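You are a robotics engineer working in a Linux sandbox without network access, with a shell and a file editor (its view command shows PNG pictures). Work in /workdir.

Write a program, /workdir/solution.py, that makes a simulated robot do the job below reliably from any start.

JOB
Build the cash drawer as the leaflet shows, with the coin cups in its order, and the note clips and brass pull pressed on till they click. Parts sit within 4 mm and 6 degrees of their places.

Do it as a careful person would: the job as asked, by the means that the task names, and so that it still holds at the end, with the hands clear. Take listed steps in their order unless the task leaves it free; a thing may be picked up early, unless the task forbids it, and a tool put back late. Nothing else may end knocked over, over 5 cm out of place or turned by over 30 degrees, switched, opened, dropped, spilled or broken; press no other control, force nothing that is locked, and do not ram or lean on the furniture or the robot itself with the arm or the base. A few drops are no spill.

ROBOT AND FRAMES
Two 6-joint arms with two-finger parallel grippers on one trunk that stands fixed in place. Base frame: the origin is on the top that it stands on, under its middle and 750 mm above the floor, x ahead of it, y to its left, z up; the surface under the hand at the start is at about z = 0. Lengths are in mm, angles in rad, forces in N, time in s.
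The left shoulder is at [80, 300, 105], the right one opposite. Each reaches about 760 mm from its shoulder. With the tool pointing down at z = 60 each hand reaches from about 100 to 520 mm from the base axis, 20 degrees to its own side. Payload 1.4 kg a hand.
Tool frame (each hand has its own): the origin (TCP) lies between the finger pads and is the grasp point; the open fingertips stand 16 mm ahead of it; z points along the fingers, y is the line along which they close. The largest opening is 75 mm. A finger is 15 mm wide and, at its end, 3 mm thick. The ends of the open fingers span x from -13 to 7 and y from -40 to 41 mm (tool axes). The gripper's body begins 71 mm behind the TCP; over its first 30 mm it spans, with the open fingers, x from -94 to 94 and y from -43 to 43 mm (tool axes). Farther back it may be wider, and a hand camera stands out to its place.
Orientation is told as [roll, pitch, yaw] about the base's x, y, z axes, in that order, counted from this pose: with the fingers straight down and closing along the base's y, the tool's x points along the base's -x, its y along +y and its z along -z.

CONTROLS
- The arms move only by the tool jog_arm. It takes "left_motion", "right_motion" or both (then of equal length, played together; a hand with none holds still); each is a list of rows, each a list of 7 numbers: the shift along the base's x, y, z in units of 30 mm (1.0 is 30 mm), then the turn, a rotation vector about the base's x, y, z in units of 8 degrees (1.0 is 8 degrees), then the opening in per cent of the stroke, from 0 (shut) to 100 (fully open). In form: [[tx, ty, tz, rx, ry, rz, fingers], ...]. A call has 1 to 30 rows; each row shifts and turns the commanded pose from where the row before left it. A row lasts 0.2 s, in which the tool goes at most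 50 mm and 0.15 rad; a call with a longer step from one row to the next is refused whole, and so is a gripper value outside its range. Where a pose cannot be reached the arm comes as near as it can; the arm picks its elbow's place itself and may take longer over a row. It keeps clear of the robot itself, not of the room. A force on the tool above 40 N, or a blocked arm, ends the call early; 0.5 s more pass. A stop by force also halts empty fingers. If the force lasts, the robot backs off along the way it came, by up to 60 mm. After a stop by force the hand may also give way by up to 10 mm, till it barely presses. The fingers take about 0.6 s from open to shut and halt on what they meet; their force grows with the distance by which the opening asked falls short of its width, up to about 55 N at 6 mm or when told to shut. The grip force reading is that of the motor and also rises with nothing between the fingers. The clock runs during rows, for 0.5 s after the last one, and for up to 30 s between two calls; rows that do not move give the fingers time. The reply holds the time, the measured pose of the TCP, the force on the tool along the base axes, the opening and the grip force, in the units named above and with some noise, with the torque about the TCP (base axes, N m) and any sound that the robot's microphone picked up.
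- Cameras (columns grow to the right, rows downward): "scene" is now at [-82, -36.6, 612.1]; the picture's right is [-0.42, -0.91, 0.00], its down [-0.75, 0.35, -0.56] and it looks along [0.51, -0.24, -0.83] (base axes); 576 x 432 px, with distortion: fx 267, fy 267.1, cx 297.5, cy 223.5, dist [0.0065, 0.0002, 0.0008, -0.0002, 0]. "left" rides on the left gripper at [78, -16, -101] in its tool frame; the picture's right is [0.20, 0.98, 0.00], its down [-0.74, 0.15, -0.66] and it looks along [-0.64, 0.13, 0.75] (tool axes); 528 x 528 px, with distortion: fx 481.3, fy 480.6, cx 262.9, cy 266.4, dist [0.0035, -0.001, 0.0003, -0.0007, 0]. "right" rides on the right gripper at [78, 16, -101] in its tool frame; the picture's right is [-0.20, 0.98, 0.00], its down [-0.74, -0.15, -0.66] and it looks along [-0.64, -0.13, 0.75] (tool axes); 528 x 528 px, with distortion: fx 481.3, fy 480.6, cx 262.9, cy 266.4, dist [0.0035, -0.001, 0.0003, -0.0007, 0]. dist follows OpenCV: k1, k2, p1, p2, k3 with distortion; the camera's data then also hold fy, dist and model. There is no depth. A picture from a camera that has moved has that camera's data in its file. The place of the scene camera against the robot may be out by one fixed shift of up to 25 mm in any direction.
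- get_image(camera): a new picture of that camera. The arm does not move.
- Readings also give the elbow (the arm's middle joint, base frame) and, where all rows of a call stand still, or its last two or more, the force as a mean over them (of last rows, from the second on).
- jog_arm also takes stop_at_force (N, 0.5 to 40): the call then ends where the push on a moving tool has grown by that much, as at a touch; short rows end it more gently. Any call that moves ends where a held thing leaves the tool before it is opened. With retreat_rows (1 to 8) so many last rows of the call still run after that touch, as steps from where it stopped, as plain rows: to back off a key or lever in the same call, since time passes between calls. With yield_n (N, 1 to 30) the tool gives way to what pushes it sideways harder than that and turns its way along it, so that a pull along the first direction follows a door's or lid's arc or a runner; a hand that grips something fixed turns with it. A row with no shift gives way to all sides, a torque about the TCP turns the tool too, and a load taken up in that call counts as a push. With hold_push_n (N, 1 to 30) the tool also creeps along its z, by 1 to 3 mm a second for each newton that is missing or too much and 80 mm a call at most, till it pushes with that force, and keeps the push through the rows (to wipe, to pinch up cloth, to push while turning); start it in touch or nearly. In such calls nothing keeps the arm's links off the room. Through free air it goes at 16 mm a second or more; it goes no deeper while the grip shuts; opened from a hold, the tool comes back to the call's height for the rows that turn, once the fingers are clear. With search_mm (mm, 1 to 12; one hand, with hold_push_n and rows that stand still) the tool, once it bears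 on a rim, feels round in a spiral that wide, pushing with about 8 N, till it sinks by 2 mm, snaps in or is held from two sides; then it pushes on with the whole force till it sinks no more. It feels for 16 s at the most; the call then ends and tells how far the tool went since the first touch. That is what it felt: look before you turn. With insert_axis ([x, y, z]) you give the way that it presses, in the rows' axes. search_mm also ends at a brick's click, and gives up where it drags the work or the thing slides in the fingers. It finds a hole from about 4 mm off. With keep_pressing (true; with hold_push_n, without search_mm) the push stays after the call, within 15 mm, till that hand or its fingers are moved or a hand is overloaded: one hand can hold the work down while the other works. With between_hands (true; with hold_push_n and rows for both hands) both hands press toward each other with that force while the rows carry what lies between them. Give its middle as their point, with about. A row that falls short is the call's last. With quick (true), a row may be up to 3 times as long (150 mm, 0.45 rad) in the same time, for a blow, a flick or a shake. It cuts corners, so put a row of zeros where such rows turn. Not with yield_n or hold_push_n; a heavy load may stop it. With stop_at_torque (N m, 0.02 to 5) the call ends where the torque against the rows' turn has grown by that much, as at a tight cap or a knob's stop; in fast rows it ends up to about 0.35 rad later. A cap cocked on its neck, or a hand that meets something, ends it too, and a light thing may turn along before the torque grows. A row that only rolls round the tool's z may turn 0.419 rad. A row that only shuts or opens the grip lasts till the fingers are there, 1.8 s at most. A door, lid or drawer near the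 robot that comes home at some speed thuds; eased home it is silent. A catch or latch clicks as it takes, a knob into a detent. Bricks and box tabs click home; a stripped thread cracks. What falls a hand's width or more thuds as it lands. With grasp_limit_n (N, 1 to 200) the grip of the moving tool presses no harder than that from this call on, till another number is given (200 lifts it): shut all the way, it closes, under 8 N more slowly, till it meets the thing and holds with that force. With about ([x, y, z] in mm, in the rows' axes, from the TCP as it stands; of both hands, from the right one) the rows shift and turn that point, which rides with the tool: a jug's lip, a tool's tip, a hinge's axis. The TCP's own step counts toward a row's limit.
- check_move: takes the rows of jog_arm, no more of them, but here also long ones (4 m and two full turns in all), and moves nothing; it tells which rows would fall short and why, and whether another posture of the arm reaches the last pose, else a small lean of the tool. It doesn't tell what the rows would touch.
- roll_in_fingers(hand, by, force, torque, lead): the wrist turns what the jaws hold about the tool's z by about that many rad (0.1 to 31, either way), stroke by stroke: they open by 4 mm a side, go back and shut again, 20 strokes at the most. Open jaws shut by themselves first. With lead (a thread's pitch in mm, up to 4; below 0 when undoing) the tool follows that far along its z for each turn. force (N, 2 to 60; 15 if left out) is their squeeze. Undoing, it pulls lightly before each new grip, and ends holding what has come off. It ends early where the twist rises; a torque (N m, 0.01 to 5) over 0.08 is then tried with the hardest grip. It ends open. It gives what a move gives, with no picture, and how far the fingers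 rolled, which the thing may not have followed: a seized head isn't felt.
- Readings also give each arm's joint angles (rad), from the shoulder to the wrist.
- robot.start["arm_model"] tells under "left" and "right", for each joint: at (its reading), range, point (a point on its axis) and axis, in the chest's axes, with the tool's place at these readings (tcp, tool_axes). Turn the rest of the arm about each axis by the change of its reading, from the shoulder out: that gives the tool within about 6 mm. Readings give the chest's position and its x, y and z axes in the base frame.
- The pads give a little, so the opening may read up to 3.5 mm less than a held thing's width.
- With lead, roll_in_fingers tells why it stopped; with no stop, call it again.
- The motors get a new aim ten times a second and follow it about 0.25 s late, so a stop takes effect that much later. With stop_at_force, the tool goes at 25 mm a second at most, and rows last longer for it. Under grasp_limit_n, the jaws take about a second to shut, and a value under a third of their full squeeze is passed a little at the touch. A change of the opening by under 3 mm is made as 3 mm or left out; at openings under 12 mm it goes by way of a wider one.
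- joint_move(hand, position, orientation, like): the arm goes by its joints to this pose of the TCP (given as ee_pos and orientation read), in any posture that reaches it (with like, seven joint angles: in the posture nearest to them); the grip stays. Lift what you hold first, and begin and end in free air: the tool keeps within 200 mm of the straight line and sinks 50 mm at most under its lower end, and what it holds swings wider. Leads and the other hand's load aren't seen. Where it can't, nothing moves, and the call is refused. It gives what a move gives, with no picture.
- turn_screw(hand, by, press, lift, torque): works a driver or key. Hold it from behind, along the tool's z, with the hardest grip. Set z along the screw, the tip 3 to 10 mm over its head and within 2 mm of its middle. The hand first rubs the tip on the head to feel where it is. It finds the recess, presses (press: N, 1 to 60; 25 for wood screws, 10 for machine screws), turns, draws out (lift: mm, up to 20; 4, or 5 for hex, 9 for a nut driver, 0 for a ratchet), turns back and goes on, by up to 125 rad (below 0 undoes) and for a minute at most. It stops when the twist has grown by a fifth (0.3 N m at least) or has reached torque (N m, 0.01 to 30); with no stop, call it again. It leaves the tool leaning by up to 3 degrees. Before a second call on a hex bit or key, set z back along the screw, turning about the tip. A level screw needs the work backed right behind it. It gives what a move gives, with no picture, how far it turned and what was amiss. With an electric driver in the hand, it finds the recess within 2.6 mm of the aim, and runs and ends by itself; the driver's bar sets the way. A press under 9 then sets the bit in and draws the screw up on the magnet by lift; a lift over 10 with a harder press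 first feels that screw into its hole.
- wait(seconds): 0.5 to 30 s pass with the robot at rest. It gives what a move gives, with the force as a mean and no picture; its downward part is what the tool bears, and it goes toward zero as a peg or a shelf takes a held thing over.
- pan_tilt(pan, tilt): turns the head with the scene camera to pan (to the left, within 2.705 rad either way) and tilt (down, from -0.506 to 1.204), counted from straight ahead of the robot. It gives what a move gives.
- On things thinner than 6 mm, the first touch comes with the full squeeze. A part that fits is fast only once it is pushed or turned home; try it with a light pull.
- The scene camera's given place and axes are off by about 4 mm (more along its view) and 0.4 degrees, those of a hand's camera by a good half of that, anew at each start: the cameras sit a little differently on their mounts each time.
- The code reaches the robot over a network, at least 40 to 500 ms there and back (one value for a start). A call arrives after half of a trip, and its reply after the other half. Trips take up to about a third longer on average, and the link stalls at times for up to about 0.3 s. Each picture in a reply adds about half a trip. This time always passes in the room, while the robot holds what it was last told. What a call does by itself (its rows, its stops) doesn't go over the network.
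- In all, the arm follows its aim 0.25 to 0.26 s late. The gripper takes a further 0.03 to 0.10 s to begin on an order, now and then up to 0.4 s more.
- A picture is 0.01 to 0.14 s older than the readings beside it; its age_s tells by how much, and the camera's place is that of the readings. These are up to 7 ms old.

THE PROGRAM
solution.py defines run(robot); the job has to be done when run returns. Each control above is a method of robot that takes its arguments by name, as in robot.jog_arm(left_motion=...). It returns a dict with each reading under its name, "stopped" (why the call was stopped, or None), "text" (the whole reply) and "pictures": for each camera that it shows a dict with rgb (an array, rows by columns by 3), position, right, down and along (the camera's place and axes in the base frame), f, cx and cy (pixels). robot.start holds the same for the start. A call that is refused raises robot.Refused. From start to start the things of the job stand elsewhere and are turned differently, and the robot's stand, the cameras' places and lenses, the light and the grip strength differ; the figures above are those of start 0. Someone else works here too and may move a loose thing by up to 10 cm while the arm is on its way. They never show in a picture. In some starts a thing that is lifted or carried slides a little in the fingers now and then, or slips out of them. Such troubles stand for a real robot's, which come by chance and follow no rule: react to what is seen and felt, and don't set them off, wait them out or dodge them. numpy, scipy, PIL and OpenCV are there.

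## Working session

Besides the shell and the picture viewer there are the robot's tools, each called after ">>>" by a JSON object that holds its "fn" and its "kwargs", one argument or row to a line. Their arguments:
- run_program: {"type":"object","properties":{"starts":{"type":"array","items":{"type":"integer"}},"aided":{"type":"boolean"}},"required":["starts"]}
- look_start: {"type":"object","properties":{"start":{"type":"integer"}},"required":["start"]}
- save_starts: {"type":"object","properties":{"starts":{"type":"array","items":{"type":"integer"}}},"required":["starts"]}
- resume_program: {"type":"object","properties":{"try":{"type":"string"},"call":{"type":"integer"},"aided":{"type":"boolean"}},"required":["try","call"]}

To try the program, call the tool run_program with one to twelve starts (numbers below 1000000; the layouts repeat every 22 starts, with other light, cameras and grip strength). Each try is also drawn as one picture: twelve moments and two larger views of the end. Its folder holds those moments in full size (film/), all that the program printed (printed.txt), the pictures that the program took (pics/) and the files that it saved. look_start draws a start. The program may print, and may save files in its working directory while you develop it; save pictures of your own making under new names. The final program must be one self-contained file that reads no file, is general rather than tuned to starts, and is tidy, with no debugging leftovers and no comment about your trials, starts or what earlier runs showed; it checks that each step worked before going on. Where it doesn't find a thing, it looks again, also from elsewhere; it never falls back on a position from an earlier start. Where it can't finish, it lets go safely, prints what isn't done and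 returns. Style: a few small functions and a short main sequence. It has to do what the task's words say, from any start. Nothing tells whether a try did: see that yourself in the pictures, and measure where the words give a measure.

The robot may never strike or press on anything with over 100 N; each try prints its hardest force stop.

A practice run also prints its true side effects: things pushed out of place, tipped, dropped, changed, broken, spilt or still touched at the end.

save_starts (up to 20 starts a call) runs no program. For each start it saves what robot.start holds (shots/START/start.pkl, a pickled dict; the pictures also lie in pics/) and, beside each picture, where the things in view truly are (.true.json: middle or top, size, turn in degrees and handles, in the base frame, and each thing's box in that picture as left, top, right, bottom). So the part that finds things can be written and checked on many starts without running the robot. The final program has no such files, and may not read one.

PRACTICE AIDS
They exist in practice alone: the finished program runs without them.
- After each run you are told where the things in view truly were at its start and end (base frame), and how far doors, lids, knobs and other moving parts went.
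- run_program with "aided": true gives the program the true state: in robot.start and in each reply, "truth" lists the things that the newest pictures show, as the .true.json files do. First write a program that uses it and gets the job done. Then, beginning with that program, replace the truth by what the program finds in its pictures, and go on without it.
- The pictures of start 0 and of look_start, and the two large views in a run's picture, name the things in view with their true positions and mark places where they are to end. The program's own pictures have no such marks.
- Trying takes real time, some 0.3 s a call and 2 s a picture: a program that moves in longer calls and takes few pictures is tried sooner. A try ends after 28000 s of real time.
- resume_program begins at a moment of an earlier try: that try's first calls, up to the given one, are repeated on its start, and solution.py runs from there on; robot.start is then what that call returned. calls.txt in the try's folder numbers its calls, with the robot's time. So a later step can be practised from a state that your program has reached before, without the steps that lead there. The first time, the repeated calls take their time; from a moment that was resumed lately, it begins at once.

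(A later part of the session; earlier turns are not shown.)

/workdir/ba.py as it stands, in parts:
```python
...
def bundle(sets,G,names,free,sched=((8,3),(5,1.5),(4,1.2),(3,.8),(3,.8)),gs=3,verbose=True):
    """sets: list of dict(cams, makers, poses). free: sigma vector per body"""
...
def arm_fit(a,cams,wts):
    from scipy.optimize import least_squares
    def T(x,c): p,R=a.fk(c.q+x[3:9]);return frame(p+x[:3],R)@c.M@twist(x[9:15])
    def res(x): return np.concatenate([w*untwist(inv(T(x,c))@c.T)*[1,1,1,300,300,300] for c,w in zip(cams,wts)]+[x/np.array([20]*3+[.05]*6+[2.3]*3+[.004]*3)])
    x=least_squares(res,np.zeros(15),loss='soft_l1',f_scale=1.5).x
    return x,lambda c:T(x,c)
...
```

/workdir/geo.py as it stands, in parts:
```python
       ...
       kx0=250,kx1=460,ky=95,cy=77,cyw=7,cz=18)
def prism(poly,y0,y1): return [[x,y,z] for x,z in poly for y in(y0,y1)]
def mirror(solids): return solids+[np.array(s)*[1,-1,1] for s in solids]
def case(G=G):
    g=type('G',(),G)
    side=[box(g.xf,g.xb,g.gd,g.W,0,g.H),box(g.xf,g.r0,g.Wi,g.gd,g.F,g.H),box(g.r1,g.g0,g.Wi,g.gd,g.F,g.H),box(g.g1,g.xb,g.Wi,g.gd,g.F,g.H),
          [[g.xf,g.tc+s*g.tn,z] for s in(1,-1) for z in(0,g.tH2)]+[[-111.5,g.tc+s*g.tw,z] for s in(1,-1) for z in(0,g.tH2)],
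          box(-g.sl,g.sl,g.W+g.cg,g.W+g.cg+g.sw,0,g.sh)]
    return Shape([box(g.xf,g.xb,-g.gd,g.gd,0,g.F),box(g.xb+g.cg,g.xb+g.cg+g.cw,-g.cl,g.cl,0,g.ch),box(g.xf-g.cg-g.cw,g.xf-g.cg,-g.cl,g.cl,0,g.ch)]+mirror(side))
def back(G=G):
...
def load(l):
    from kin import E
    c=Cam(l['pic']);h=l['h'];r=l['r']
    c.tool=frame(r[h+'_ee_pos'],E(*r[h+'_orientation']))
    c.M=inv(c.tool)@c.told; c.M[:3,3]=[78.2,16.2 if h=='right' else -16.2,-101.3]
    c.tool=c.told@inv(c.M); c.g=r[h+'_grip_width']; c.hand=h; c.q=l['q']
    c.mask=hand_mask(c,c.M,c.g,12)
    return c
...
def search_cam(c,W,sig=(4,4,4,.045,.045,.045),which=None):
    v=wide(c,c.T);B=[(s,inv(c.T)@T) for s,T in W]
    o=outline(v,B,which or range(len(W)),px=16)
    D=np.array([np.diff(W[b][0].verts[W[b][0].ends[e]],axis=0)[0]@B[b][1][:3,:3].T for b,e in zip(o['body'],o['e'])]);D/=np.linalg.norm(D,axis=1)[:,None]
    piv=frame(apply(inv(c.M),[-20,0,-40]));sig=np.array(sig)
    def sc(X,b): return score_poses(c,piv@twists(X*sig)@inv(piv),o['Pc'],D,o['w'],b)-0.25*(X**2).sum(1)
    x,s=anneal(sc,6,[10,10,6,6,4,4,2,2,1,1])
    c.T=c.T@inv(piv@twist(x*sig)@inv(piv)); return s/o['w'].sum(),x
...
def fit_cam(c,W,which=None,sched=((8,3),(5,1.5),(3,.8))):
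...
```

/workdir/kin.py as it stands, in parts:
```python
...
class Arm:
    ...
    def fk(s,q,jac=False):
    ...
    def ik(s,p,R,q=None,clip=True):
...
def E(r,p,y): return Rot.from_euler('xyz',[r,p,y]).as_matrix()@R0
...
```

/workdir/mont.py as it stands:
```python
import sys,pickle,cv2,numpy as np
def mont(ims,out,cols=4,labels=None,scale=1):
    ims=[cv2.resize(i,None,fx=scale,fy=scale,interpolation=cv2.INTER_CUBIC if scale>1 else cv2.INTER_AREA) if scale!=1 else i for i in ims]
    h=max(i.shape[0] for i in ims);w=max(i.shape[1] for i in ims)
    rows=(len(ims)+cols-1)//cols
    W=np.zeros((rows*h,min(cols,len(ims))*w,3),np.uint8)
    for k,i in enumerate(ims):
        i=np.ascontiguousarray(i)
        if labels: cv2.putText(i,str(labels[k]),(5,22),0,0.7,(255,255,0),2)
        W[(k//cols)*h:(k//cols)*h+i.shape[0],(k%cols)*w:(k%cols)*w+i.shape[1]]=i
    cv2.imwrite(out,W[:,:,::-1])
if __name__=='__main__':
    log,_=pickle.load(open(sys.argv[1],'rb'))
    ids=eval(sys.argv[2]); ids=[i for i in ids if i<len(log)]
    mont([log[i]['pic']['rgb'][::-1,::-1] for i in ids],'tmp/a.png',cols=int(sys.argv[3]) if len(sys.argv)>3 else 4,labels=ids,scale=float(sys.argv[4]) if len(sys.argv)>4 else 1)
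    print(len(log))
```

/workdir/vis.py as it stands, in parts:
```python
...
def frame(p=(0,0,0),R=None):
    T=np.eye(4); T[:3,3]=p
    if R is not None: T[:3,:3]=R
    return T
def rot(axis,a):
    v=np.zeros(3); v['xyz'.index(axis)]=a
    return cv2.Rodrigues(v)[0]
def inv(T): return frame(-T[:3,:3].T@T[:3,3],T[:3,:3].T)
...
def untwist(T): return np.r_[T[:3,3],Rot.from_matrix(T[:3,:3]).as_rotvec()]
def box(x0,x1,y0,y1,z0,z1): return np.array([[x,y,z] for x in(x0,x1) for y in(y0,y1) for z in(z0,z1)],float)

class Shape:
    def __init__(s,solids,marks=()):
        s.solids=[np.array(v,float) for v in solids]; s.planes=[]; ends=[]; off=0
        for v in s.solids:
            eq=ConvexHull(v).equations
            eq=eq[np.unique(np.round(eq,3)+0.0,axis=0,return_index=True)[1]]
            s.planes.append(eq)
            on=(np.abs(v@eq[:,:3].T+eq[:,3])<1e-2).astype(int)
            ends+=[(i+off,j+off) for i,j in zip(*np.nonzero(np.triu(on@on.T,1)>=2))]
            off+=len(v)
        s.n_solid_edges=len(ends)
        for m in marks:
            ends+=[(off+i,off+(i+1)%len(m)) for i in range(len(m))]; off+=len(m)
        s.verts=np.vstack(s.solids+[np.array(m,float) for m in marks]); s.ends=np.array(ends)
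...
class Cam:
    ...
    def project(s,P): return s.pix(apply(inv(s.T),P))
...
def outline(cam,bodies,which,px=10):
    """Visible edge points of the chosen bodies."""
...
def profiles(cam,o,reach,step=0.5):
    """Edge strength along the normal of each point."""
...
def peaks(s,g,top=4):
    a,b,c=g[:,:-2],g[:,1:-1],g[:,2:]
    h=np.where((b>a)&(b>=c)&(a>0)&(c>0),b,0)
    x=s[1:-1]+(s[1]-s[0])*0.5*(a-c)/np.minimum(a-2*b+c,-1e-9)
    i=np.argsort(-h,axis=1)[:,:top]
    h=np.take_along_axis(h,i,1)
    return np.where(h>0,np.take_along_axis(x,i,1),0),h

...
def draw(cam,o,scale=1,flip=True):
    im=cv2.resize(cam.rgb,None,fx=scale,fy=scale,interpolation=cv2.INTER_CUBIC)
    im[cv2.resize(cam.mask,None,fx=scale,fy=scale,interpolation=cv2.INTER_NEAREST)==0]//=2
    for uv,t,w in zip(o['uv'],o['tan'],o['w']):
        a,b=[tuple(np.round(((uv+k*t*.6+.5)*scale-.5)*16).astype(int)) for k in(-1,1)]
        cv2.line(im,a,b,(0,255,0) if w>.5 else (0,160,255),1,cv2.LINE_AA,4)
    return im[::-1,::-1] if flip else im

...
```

```bash
cd /workdir; python3 - <<'EOF'
import re
s=open('geo.py').read()
a=s.index('G=dict');b=s.index('def prism')
s=s[:a]+'''G=dict(W=147,Wi=135,H=60,F=8,xf=-103.5,xb=111.5,g0=86.6,g1=99.4,gd=140,r0=-45.8,r1=-39.2,
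       tn=4,tw=6,tH=58,tH2=54,tx=-108,tt=4.5,tn2=3,tc=141,
       cl=69,cw=16,ch=9,cg=1.4,cw2=14,ch2=4,cg2=1.5,sl=68.6,sw=14.7,sh=11.3,sg=1.4,
       bg=46,bgw=3.3,bgd=2,bh=92,bhw=3.15,
       rn=46,rnw=3.5,rnz=-.5,
       dlow=11,dk0=-28,dk1=-12,dn=-36,dnw=3.55,dnz=-5.7,
       fn=25.7,fnz=30,fs=141,fsw=4.5,fsz=18,
       kx0=248,kx1=460,ky=95,cy=78,cyw=7,cz=16)
'''+s[b:]
s=s.replace("box(-g.sl,g.sl,g.W+g.cg,g.W+g.cg+g.sw,0,g.sh)]","[[g.xf,g.tc+s*g.tn,g.tH2] for s in(1,-1)]+[[-111.5,g.tc+s*g.tw,g.tH2] for s in(1,-1)]+[[g.xf,g.tc+s*g.tn2,g.tH] for s in(1,-1)]+[[g.tx,g.tc+s*g.tt,g.tH] for s in(1,-1)],\n          box(-g.sl,g.sl,g.W+g.sg,g.W+g.sg+g.sw,0,g.sh)]")
s=s.replace("box(g.xf-g.cg-g.cw,g.xf-g.cg,-g.cl,g.cl,0,g.ch)","box(g.xf-g.cg2-g.cw2,g.xf-g.cg2,-g.cl,g.cl,0,g.ch2)")
open('geo.py','w').write(s)
s=open('vis.py').read()
s=s.replace("on=(np.abs(v@eq[:,:3].T+eq[:,3])<1e-2)","on=(np.abs(v@eq[:,:3].T+eq[:,3])<2e-2)")
open('vis.py','w').write(s)
EOF
cat > t5.py <<'EOF'
from ba import *
_,sets=pickle.load(open('tmp/ba.pkl','rb'))
for S in sets: S['makers']=[case,back,rail,divider,divider,front,rack]
sets[1]['cams']=[c for i,c in enumerate(sets[1]['cams']) if i!=12]
names=[k for k in G if k not in('W','H')]
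bundle(sets,G,names,None,sched=((6,2),(4,1.2),(3,.8),(3,.8)))
pickle.dump((G,[{k:v for k,v in S.items() if k!='makers'} for S in sets]),open('tmp/ba2.pkl','wb'))
ims=[]
S=sets[0];sh=[m(G) for m in S['makers']]
for i,x,y,s in [(11,175,265,120),(13,190,245,120),(14,235,335,120),(15,225,265,130),(14,170,190,120),(15,100,350,120),(16,330,380,120),(4,160,330,200)]:
    c=S['cams'][i];o=outline(c,[(s,inv(c.T)@T) for s,T in zip(sh,S['poses'])],range(7),px=5)
    ims.append(cv2.resize(draw(c,o,4)[4*y:4*(y+s),4*x:4*(x+s)],(440,440)))
mont(ims,'tmp/a.png')
EOF
time python3 t5.py
```

```text
rms 0.55 inl 0.84
rms 0.44 inl 0.82
rms 0.39 inl 0.80
rms 0.39 inl 0.80
Wi=135.10(0.03), F=7.84(0.06), xf=-103.38(0.05), xb=111.49(0.13), g0=86.76(0.13), g1=99.28(0.13), gd=139.99(0.06), r0=-45.65(0.09), r1=-39.14(0.08), tn=4.00(0.13), tw=5.97(0.06), tH=60.37(0.17), tH2=56.10(0.23), tx=-108.38(0.14), tt=4.42(0.24), tn2=2.35(0.30), tc=140.94(0.06), cl=69.57(0.08), cw=15.15(0.08), ch=11.44(0.15), cg=1.62(0.10), cw2=14.89(0.08), ch2=5.48(0.11), cg2=0.77(0.09), sl=68.24(0.10), sw=14.90(0.06), sh=11.35(0.10), sg=1.21(0.06), bg=46.03(0.05), bgw=3.26(0.04), bgd=2.14(0.10), bh=92.07(0.10), bhw=3.13(0.06), rn=46.08(0.06), rnw=3.54(0.05), rnz=-0.55(0.17), dlow=10.80(0.06), dk0=-27.83(0.14), dk1=-11.98(0.13), dn=-35.92(0.09), dnw=3.58(0.06), dnz=-5.71(0.15), fn=25.68(0.06), fnz=29.89(0.06), fs=141.32(0.17), fsw=4.55(0.11), fsz=18.11(0.35), kx0=248.26(0.68), kx1=459.81(0.75), ky=94.86(0.05), cy=78.19(0.04), cyw=6.86(0.03), cz=16.22(0.06)
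real	0m6.288s
user	0m7.676s
sys	0m0.491s
```

View /workdir/tmp/a.png

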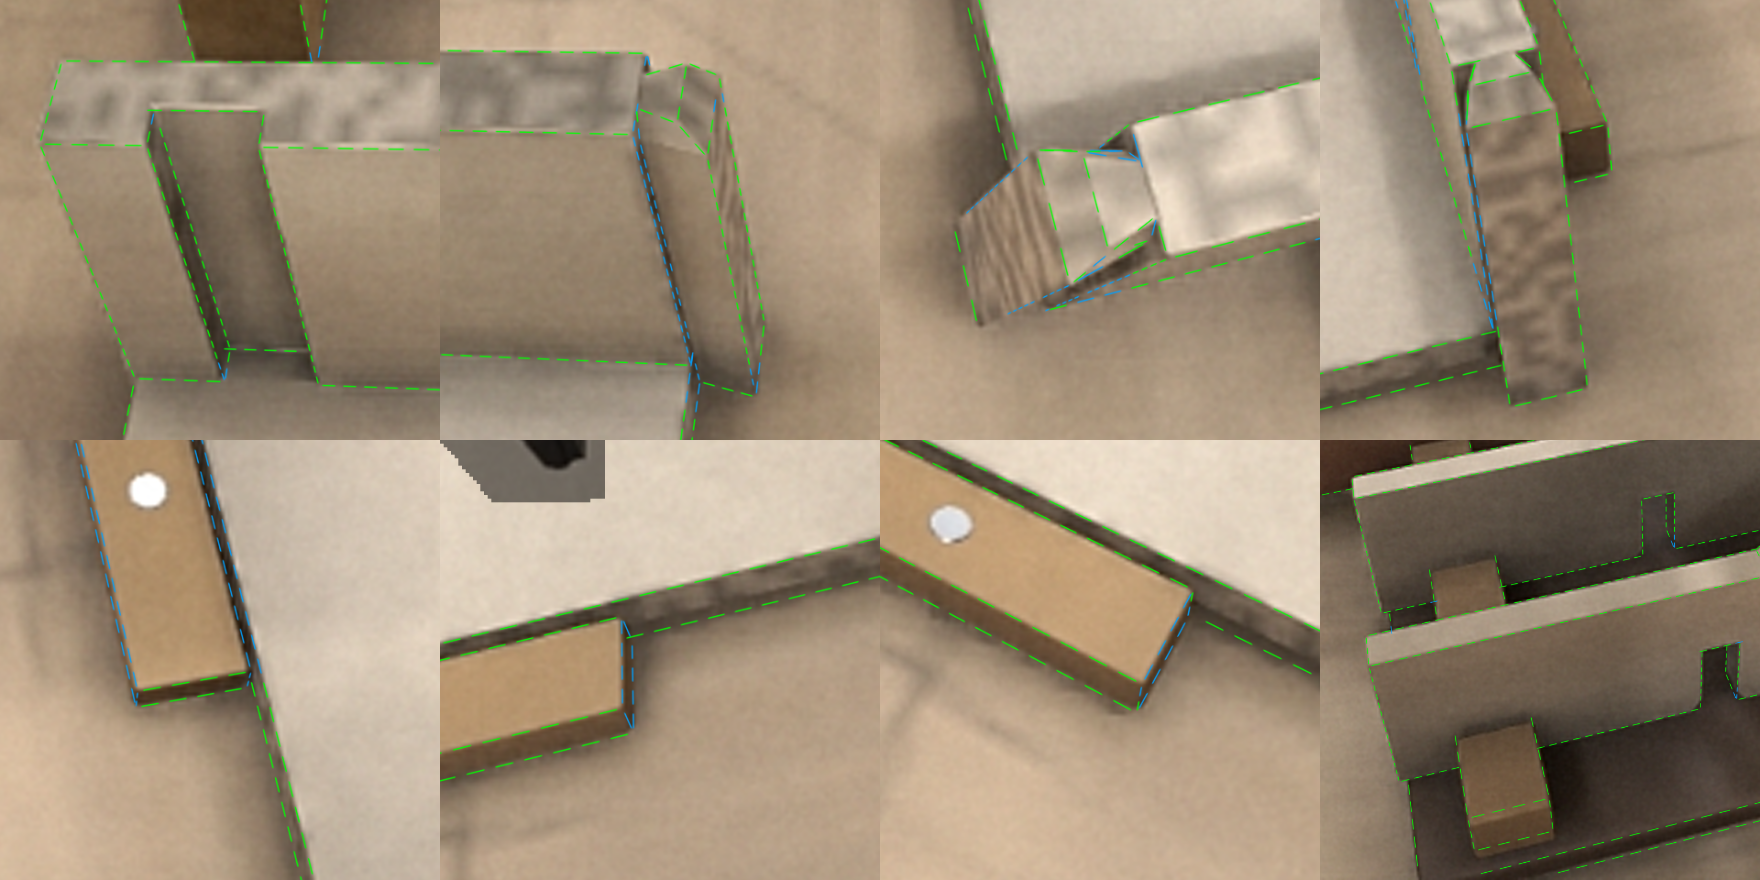

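```bash
cd /workdir; cat >> geo.py <<'EOF'
G2=dict(ua=28,ub=21,uh=32,la=25,lb=18,wt=2,cr=3,tb=14,t0=25,t1=28,th=54,
        hx=8,hy=13,hz=16,pg=3,pl=10,wy=8,wz=6,wx=-20,rx=-80,rz=-48,rr=4,ry=13,
        pi=9,po=11,pt=2,pb=-16.5,pb2=-16.5,lx=-25,ly=25,
        ox0=456,ox1=472,oy=65,oz=52,bx0=408,bx1=424,by=25,bz=24,byc=0)
def ring(a,b,c,z): return np.array([[x,y,z] for x,y in((a,b-c),(a-c,b),(c-a,b),(-a,b-c),(-a,c-b),(c-a,-b),(a-c,-b),(a,c-b))])
def cup(G=G2):
    g=type('G',(),G)
    ot,it,ob,ib=ring(g.ua,g.ub,g.cr,g.uh),ring(g.ua-g.wt,g.ub-g.wt,g.cr-1,g.uh),ring(g.la,g.lb,g.cr,0),ring(g.la-g.wt,g.lb-g.wt,g.cr-1,0)
    return Shape([np.vstack([r[[i,(i+1)%8]] for r in(ot,it,ob,ib)]) for i in range(8)]+[box(g.t0,g.t1,-g.tb,g.tb,g.uh,g.th)])
def rod(a,b,r,n=4):
    a,b=np.array(a,float),np.array(b,float);d=(b-a)/np.linalg.norm(b-a);u=np.cross(d,[0,1,0] if abs(d[1])<.9 else [1,0,0]);u/=np.linalg.norm(u);v=np.cross(d,u)
    return [p+r*(u*np.cos(t)+v*np.sin(t)) for p in(a,b) for t in np.arange(n)*2*np.pi/n]
def clip(G=G2):
    g=type('G',(),G)
    return Shape([box(-g.hx,g.hx,-g.hy,g.hy,0,g.hz),box(-g.pg,g.pg,-g.pg,g.pg,-g.pl,0),rod([g.rx,-g.ry,g.rz],[g.rx,g.ry,g.rz],g.rr,12)]+mirror([rod([-8,g.wy,g.wz],[g.wx,g.wy,g.wz],1),rod([g.wx,g.wy,g.wz],[g.rx,g.wy,g.rz],1)]))
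def pull(G=G2):
    g=type('G',(),G)
    return Shape([box(-g.po,g.po,-g.ly,g.ly,0,g.pt),box(g.pi,g.po,-g.ly,g.ly,g.pb2,0),box(-g.po,-g.pi,-g.ly,g.ly,g.pb+g.pt,0),box(g.lx,-g.pi,-g.ly,g.ly,g.pb,g.pb+g.pt)])
def holders(G=G2):
    g=type('G',(),G)
    return Shape([box(g.ox0-339,g.ox1-339,315-g.oy,315+g.oy,0,g.oz),box(g.bx0-339,g.bx1-339,208+g.byc-g.by,208+g.byc+g.by,0,g.bz)])
EOF
python3 - <<'EOF'
s=open('/workdir/geo.py').read()
a=s.index('G=dict');b=s.index('def prism')
s=s[:a]+'''G=dict(W=147,Wi=135,H=60,F=8,xf=-103.5,xb=111.5,g0=86.65,g1=99.35,gd=140,r0=-45.8,r1=-39.2,
       tn=4,tw=6,tH=60,tH2=56,tx=-108.4,tt=4.4,tn2=2.4,tc=141,
       cl=69.5,cw=15,ch=11.5,cg=1.3,cw2=15,ch2=5.4,cg2=1,sl=68.3,sw=15,sh=11.5,sg=1.1,
       bg=46,bgw=3.3,bgd=2.1,bh=92,bhw=3.15,
       rn=46,rnw=3.5,rnz=-.5,
       dlow=11,dk0=-28,dk1=-12,dn=-36,dnw=3.55,dnz=-5.7,
       fn=25.7,fnz=30,fs=141,fsw=4.5,fsz=19,
       kx0=246,kx1=464,ky=95,cy=78,cyw=7,cz=16)
'''+s[b:]
open('/workdir/geo.py','w').write(s)
EOF
cat > t6.py <<'EOF'
from ba import *
def P(x,y,z,yaw,R=np.eye(3)): return frame([x,y,z],rot('z',np.radians(yaw+90))@R)
log,st=pickle.load(open('runs/005_start3/log.pkl','rb'));a=Arm(st['arm_model']['left'])
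cs=lambda G:case()
mk=[cs,holders]+[cup]*6+[clip]*3+[pull]
poses=[frame([339,-15,0])]*2+[P(323,330,0,-13),P(138,175,0,38),P(110,-30,0,-17),P(201,259,0,-103),P(455,172,0,77),P(315,192,0,-44)]+[P(464,y,52,-90) for y in(350,300,250)]+[P(180,91,16.5,29)@frame([7,0,0])]
W=[(m(G2),T) for m,T in zip(mk,poses)]
cams=[load(l) for l in log[17:]]
for c in cams:
    c.q,_=a.ik(c.tool[:3,3],c.tool[:3,:3],c.q,clip=False);c.ok=search_cam(c,W,(6,6,6,.04,.04,.04))
for rep in range(2):
    x,T=arm_fit(a,cams,[min(1,c.ok[0]*4) for c in cams]);print(x[:3],np.degrees(x[3:9]),x[9:12],np.degrees(x[12:]))
    for c in cams:
        c.T=T(c);s,_=search_cam(c,W,(1.5,1.5,1.5,.006,.006,.006));fit_cam(c,W);c._maps={}
fl=[2,2,0,0,0,.02]
S0=dict(cams=cams,arm=a,makers=mk,poses=poses,free=[[0]*6]*2+[fl]*6+[[1,1,1,.02,.02,.03]]*3+[fl])
_,sets=pickle.load(open('tmp/ba2.pkl','rb'))
S1=dict(cams=sets[1]['cams'][7:12],makers=[cs,holders,clip,clip,clip],poses=[frame([339,-215,0])]*2+[P(464,y,52,-90) for y in(150,100)],free=[[0]*6]*2+[[1,1,1,.02,.02,.03]]*3)
best=[]
for sg in (1,-1):
  for yaw in (86,-94,-4,176):
    T=P(330,-7,13,yaw,rot('x',sg*np.pi/2))@frame([38,0,18]);c=S1['cams'][0];o=outline(c,[(clip(),inv(c.T)@T)],[0]);best.append((peaks(*profiles(c,o,6))[1][:,0].clip(0,.5).mean(),sg,yaw,T))
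best.sort(key=lambda x:-x[0]);print([b[:3] for b in best]);S1['poses'].append(best[0][3])
bundle([S0,S1],G2,list(G2),None,sched=((12,5),(8,3),(8,2),(5,1.5),(4,1.2),(3,.8),(3,.8)))
ims=[]
for S,ids in((S0,(0,2,5,6,7,8,10,12)),(S1,(0,1,2,3))):
    sh=[m(G2) for m in S['makers']]
    for i in ids:
        c=S['cams'][i];o=outline(c,[(s,inv(c.T)@T) for s,T in zip(sh,S['poses'])],range(len(sh)),px=6);ims.append(draw(c,o,2)[300:1000,200:900])
    print([untwist(T).round(2) for T in S['poses']])
mont(ims,'tmp/a.png',scale=.68)
pickle.dump((G2,[{k:v for k,v in S.items() if k!='makers'} for S in (S0,S1)]),open('tmp/ba3.pkl','wb'))
EOF
time python3 t6.py
```

```text
[ 6.06 -2.53  3.28] [ 0.64  0.44  0.29  1.28  2.4  -1.41] [-0.49  0.94  4.39] [0.29 0.18 0.18]
[ 7.97 -2.09 -5.11] [ 0.62  0.4  -0.96  2.79  2.28 -1.32] [-1.4   2.83  2.76] [0.22 0.38 0.4 ]
[(np.float32(0.29335517), -1, -94), (np.float32(0.16197357), -1, 86), (np.float32(0.12727132), 1, 176), (np.float32(0.10748785), 1, -4), (np.float32(0.04671944), -1, -4), (np.float32(0.03395067), 1, 86), (np.float32(0.033709183), -1, 176), (np.float32(0.025314778), 1, -94)]
rms 1.54 inl 0.87
rms 0.96 inl 0.85
rms 0.76 inl 0.82
rms 0.68 inl 0.80
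rms 0.64 inl 0.78
rms 0.57 inl 0.72
rms 0.57 inl 0.72
ua=26.56(0.03), ub=19.48(0.02), uh=29.12(0.05), la=26.65(0.03), lb=18.53(0.03), wt=0.04(0.02), cr=1.89(0.04), tb=14.15(0.04), t0=26.56(0.07), t1=27.26(0.06), th=53.37(0.12), hx=6.48(0.03), hy=12.21(0.04), hz=16.02(0.10), pg=2.77(0.08), pl=9.80(0.18), wy=9.01(0.02), wz=6.62(0.11), wx=-21.26(0.09), rx=-81.78(0.20), rz=-45.90(0.31), rr=3.83(0.02), ry=12.59(0.05), pi=9.13(1.10), po=11.78(0.08), pt=0.95(0.26), pb=-15.97(0.76), pb2=-16.20(0.34), lx=-23.77(0.16), ly=24.94(0.11), ox0=459.25(0.11), ox1=473.12(0.12), oy=69.78(0.06), oz=50.03(0.08), bx0=407.68(0.08), bx1=424.42(0.09), by=27.33(0.05), bz=29.36(0.07), byc=-0.38(0.05)
[array([339., -15.,  -0.,  -0.,   0.,  -0.]), array([339., -15.,  -0.,  -0.,   0.,   0.]), array([325.29, 330.92,   0.  ,  -0.  ,  -0.  ,   1.34]), array([138.86, 176.37,  -0.  ,   0.  ,  -0.  ,   2.22]), array([110.06, -32.09,   0.  ,  -0.  ,   0.  ,   1.27]), array([202.  , 260.6 ,  -0.  ,   0.  ,   0.  ,  -0.24]), array([455.67, 172.04,   0.  ,  -0.  ,   0.  ,   2.91]), array([316.83, 192.33,   0.  ,   0.  ,   0.  ,   0.78]), array([466.22, 350.05,  51.32,  -0.01,  -0.03,  -0.01]), array([466.11, 300.16,  51.36,   0.  ,  -0.03,  -0.  ]), array([466.05, 250.33,  51.18,   0.01,  -0.02,   0.  ]), array([177.12,  95.81,  16.5 ,   0.  ,   0.  ,   2.08])]
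[array([ 339., -215.,   -0.,   -0.,    0.,    0.]), array([ 339., -215.,    0.,    0.,   -0.,    0.]), array([466.2 , 149.95,  50.53,   0.01,  -0.03,  -0.02]), array([465.89, 100.32,  51.35,   0.01,  -0.03,  -0.  ]), array([371.36,   5.7 ,  12.58,  -1.57,   0.08,  -0.08])]
real	0m29.179s
user	0m29.366s
sys	0m1.597s
```

View /workdir/tmp/a.png

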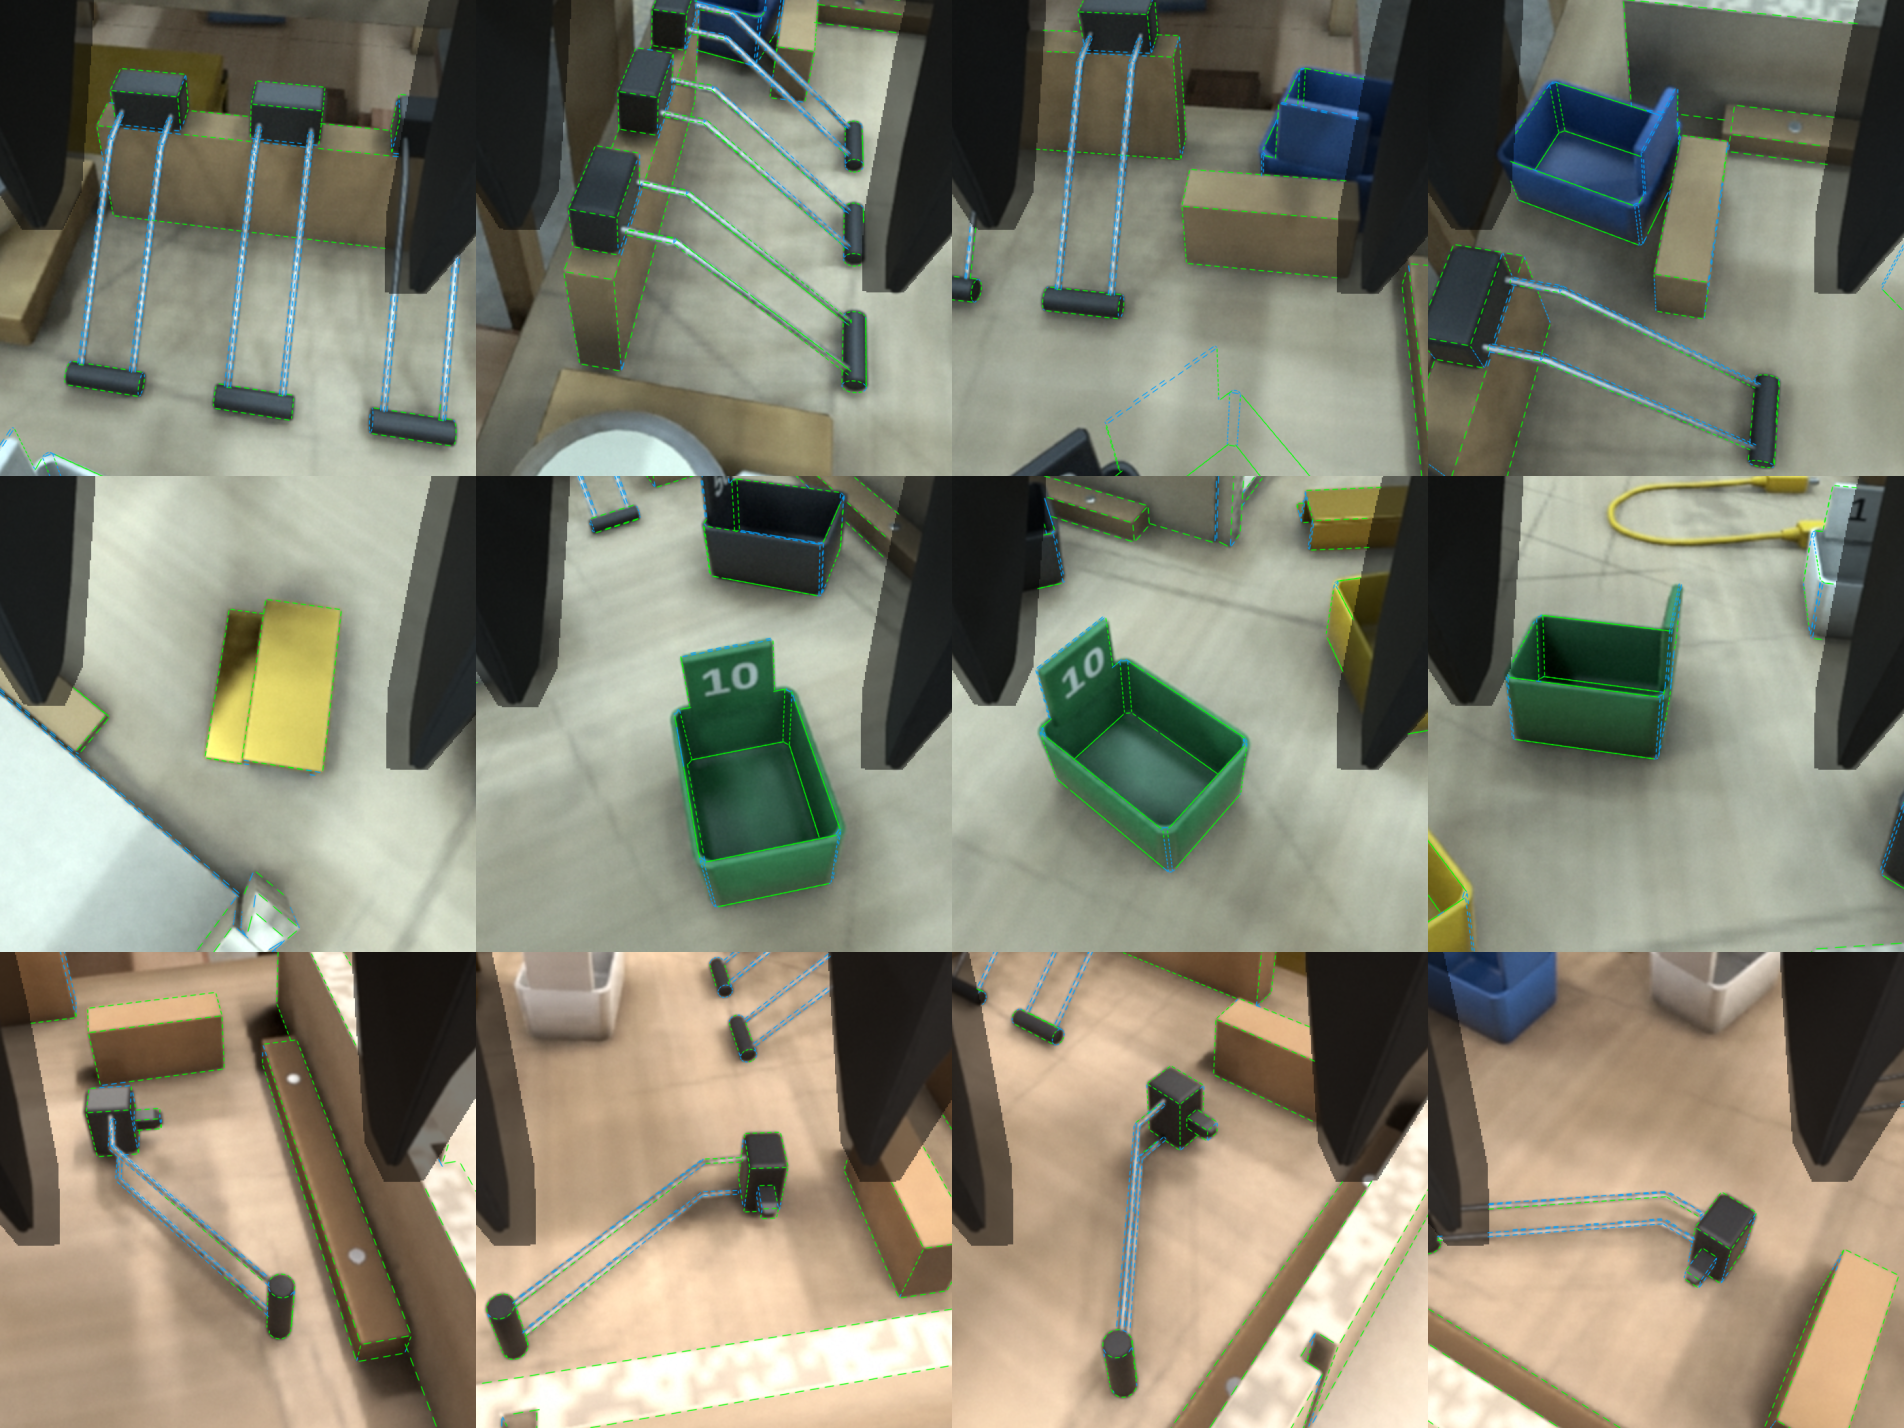

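```bash
cd /workdir
cat > t7.py <<'EOF'
import pickle,numpy as np
from kin import *
from geo import *
np.set_printoptions(precision=3,suppress=True,linewidth=170)
for run,h in (('005_start3','right'),('005_start3','left'),('006_start1','right')):
    log,st=pickle.load(open(f'runs/{run}/log.pkl','rb'));a=Arm(st['arm_model'][h]);E_=[];Tq=[]
    for l in log:
        if l['h']!=h:continue
        r=l['r'];q,_=a.ik(np.array(r[h+'_ee_pos']),E(*r[h+'_orientation']),l['q'],clip=False);J=a.fk(q,True)[2]
        Tq.append(J.T@np.r_[np.array(r[h+'_wrist_force'])/1000,r[h+'_moment']]);E_.append(l['qc']-q)
    E_=np.array(E_);Tq=np.array(Tq)
    print(run,h,'sd err',E_.std(0)*1000,'sd tau',Tq.std(0))
    for j in range(6):
        p=np.polyfit(E_[:,j],Tq[:,j],1);print(j,p,np.corrcoef(E_[:,j],Tq[:,j])[0,1].round(2),end=' | ')
    print()
import cv2
from mont import mont
ims=[]
for s in range(20):
    d=pickle.load(open(f'shots/{s}/start.pkl','rb'));c=Cam(d['pictures']['scene'])
    import json
    t=json.load(open(f'shots/{s}/pics/000_scene.true.json'))['things'][0]['centre'];cx,cy=t[0]-7,t[1]+345
    y,z=np.meshgrid(np.linspace(60,-400,300),np.linspace(330,-20,230))
    uv=c.project(np.stack([cx+200+z*.3,cy+y,z],-1).reshape(-1,3)).reshape(230,300,2).astype(np.float32)
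    ims.append(cv2.remap(c.rgb,uv,None,cv2.INTER_CUBIC))
mont(ims,'tmp/a.png',cols=5,labels=range(20),scale=1.2)
EOF
python3 t7.py
```

```text
005_start3 right sd err [ 5.42  11.715 14.984 11.475  9.651 11.92 ] sd tau [0.326 0.432 1.382 0.886 0.146 0.181]
0 [-38.607  -0.02 ] -0.64 | 1 [27.8    0.087] 0.75 | 2 [-88.761   0.136] -0.96 | 3 [27.887  0.284] 0.36 | 4 [4.085 0.023] 0.27 | 5 [-6.333  0.007] -0.42 | 
005_start3 left sd err [102.864  79.635  45.689  72.815  44.027 645.713] sd tau [0.403 0.395 1.404 0.964 0.149 0.177]
0 [-0.55  -0.077] -0.14 | 1 [ 0.765 -0.096] 0.15 | 2 [-4.665 -0.494] -0.15 | 3 [-0.016 -0.252] -0.0 | 4 [ 0.899 -0.067] 0.26 | 5 [-0.005  0.079] -0.02 | 
006_start1 right sd err [ 6.737 15.306 13.035  8.387  9.211 10.823] sd tau [0.306 0.509 1.687 1.201 0.164 0.2  ]
0 [-32.543  -0.081] -0.72 | 1 [28.155  0.129] 0.85 | 2 [-122.431    0.282] -0.95 | 3 [56.41  -0.063] 0.39 | 4 [ 5.862 -0.055] 0.33 | 5 [-7.971  0.035] -0.43 | 
```

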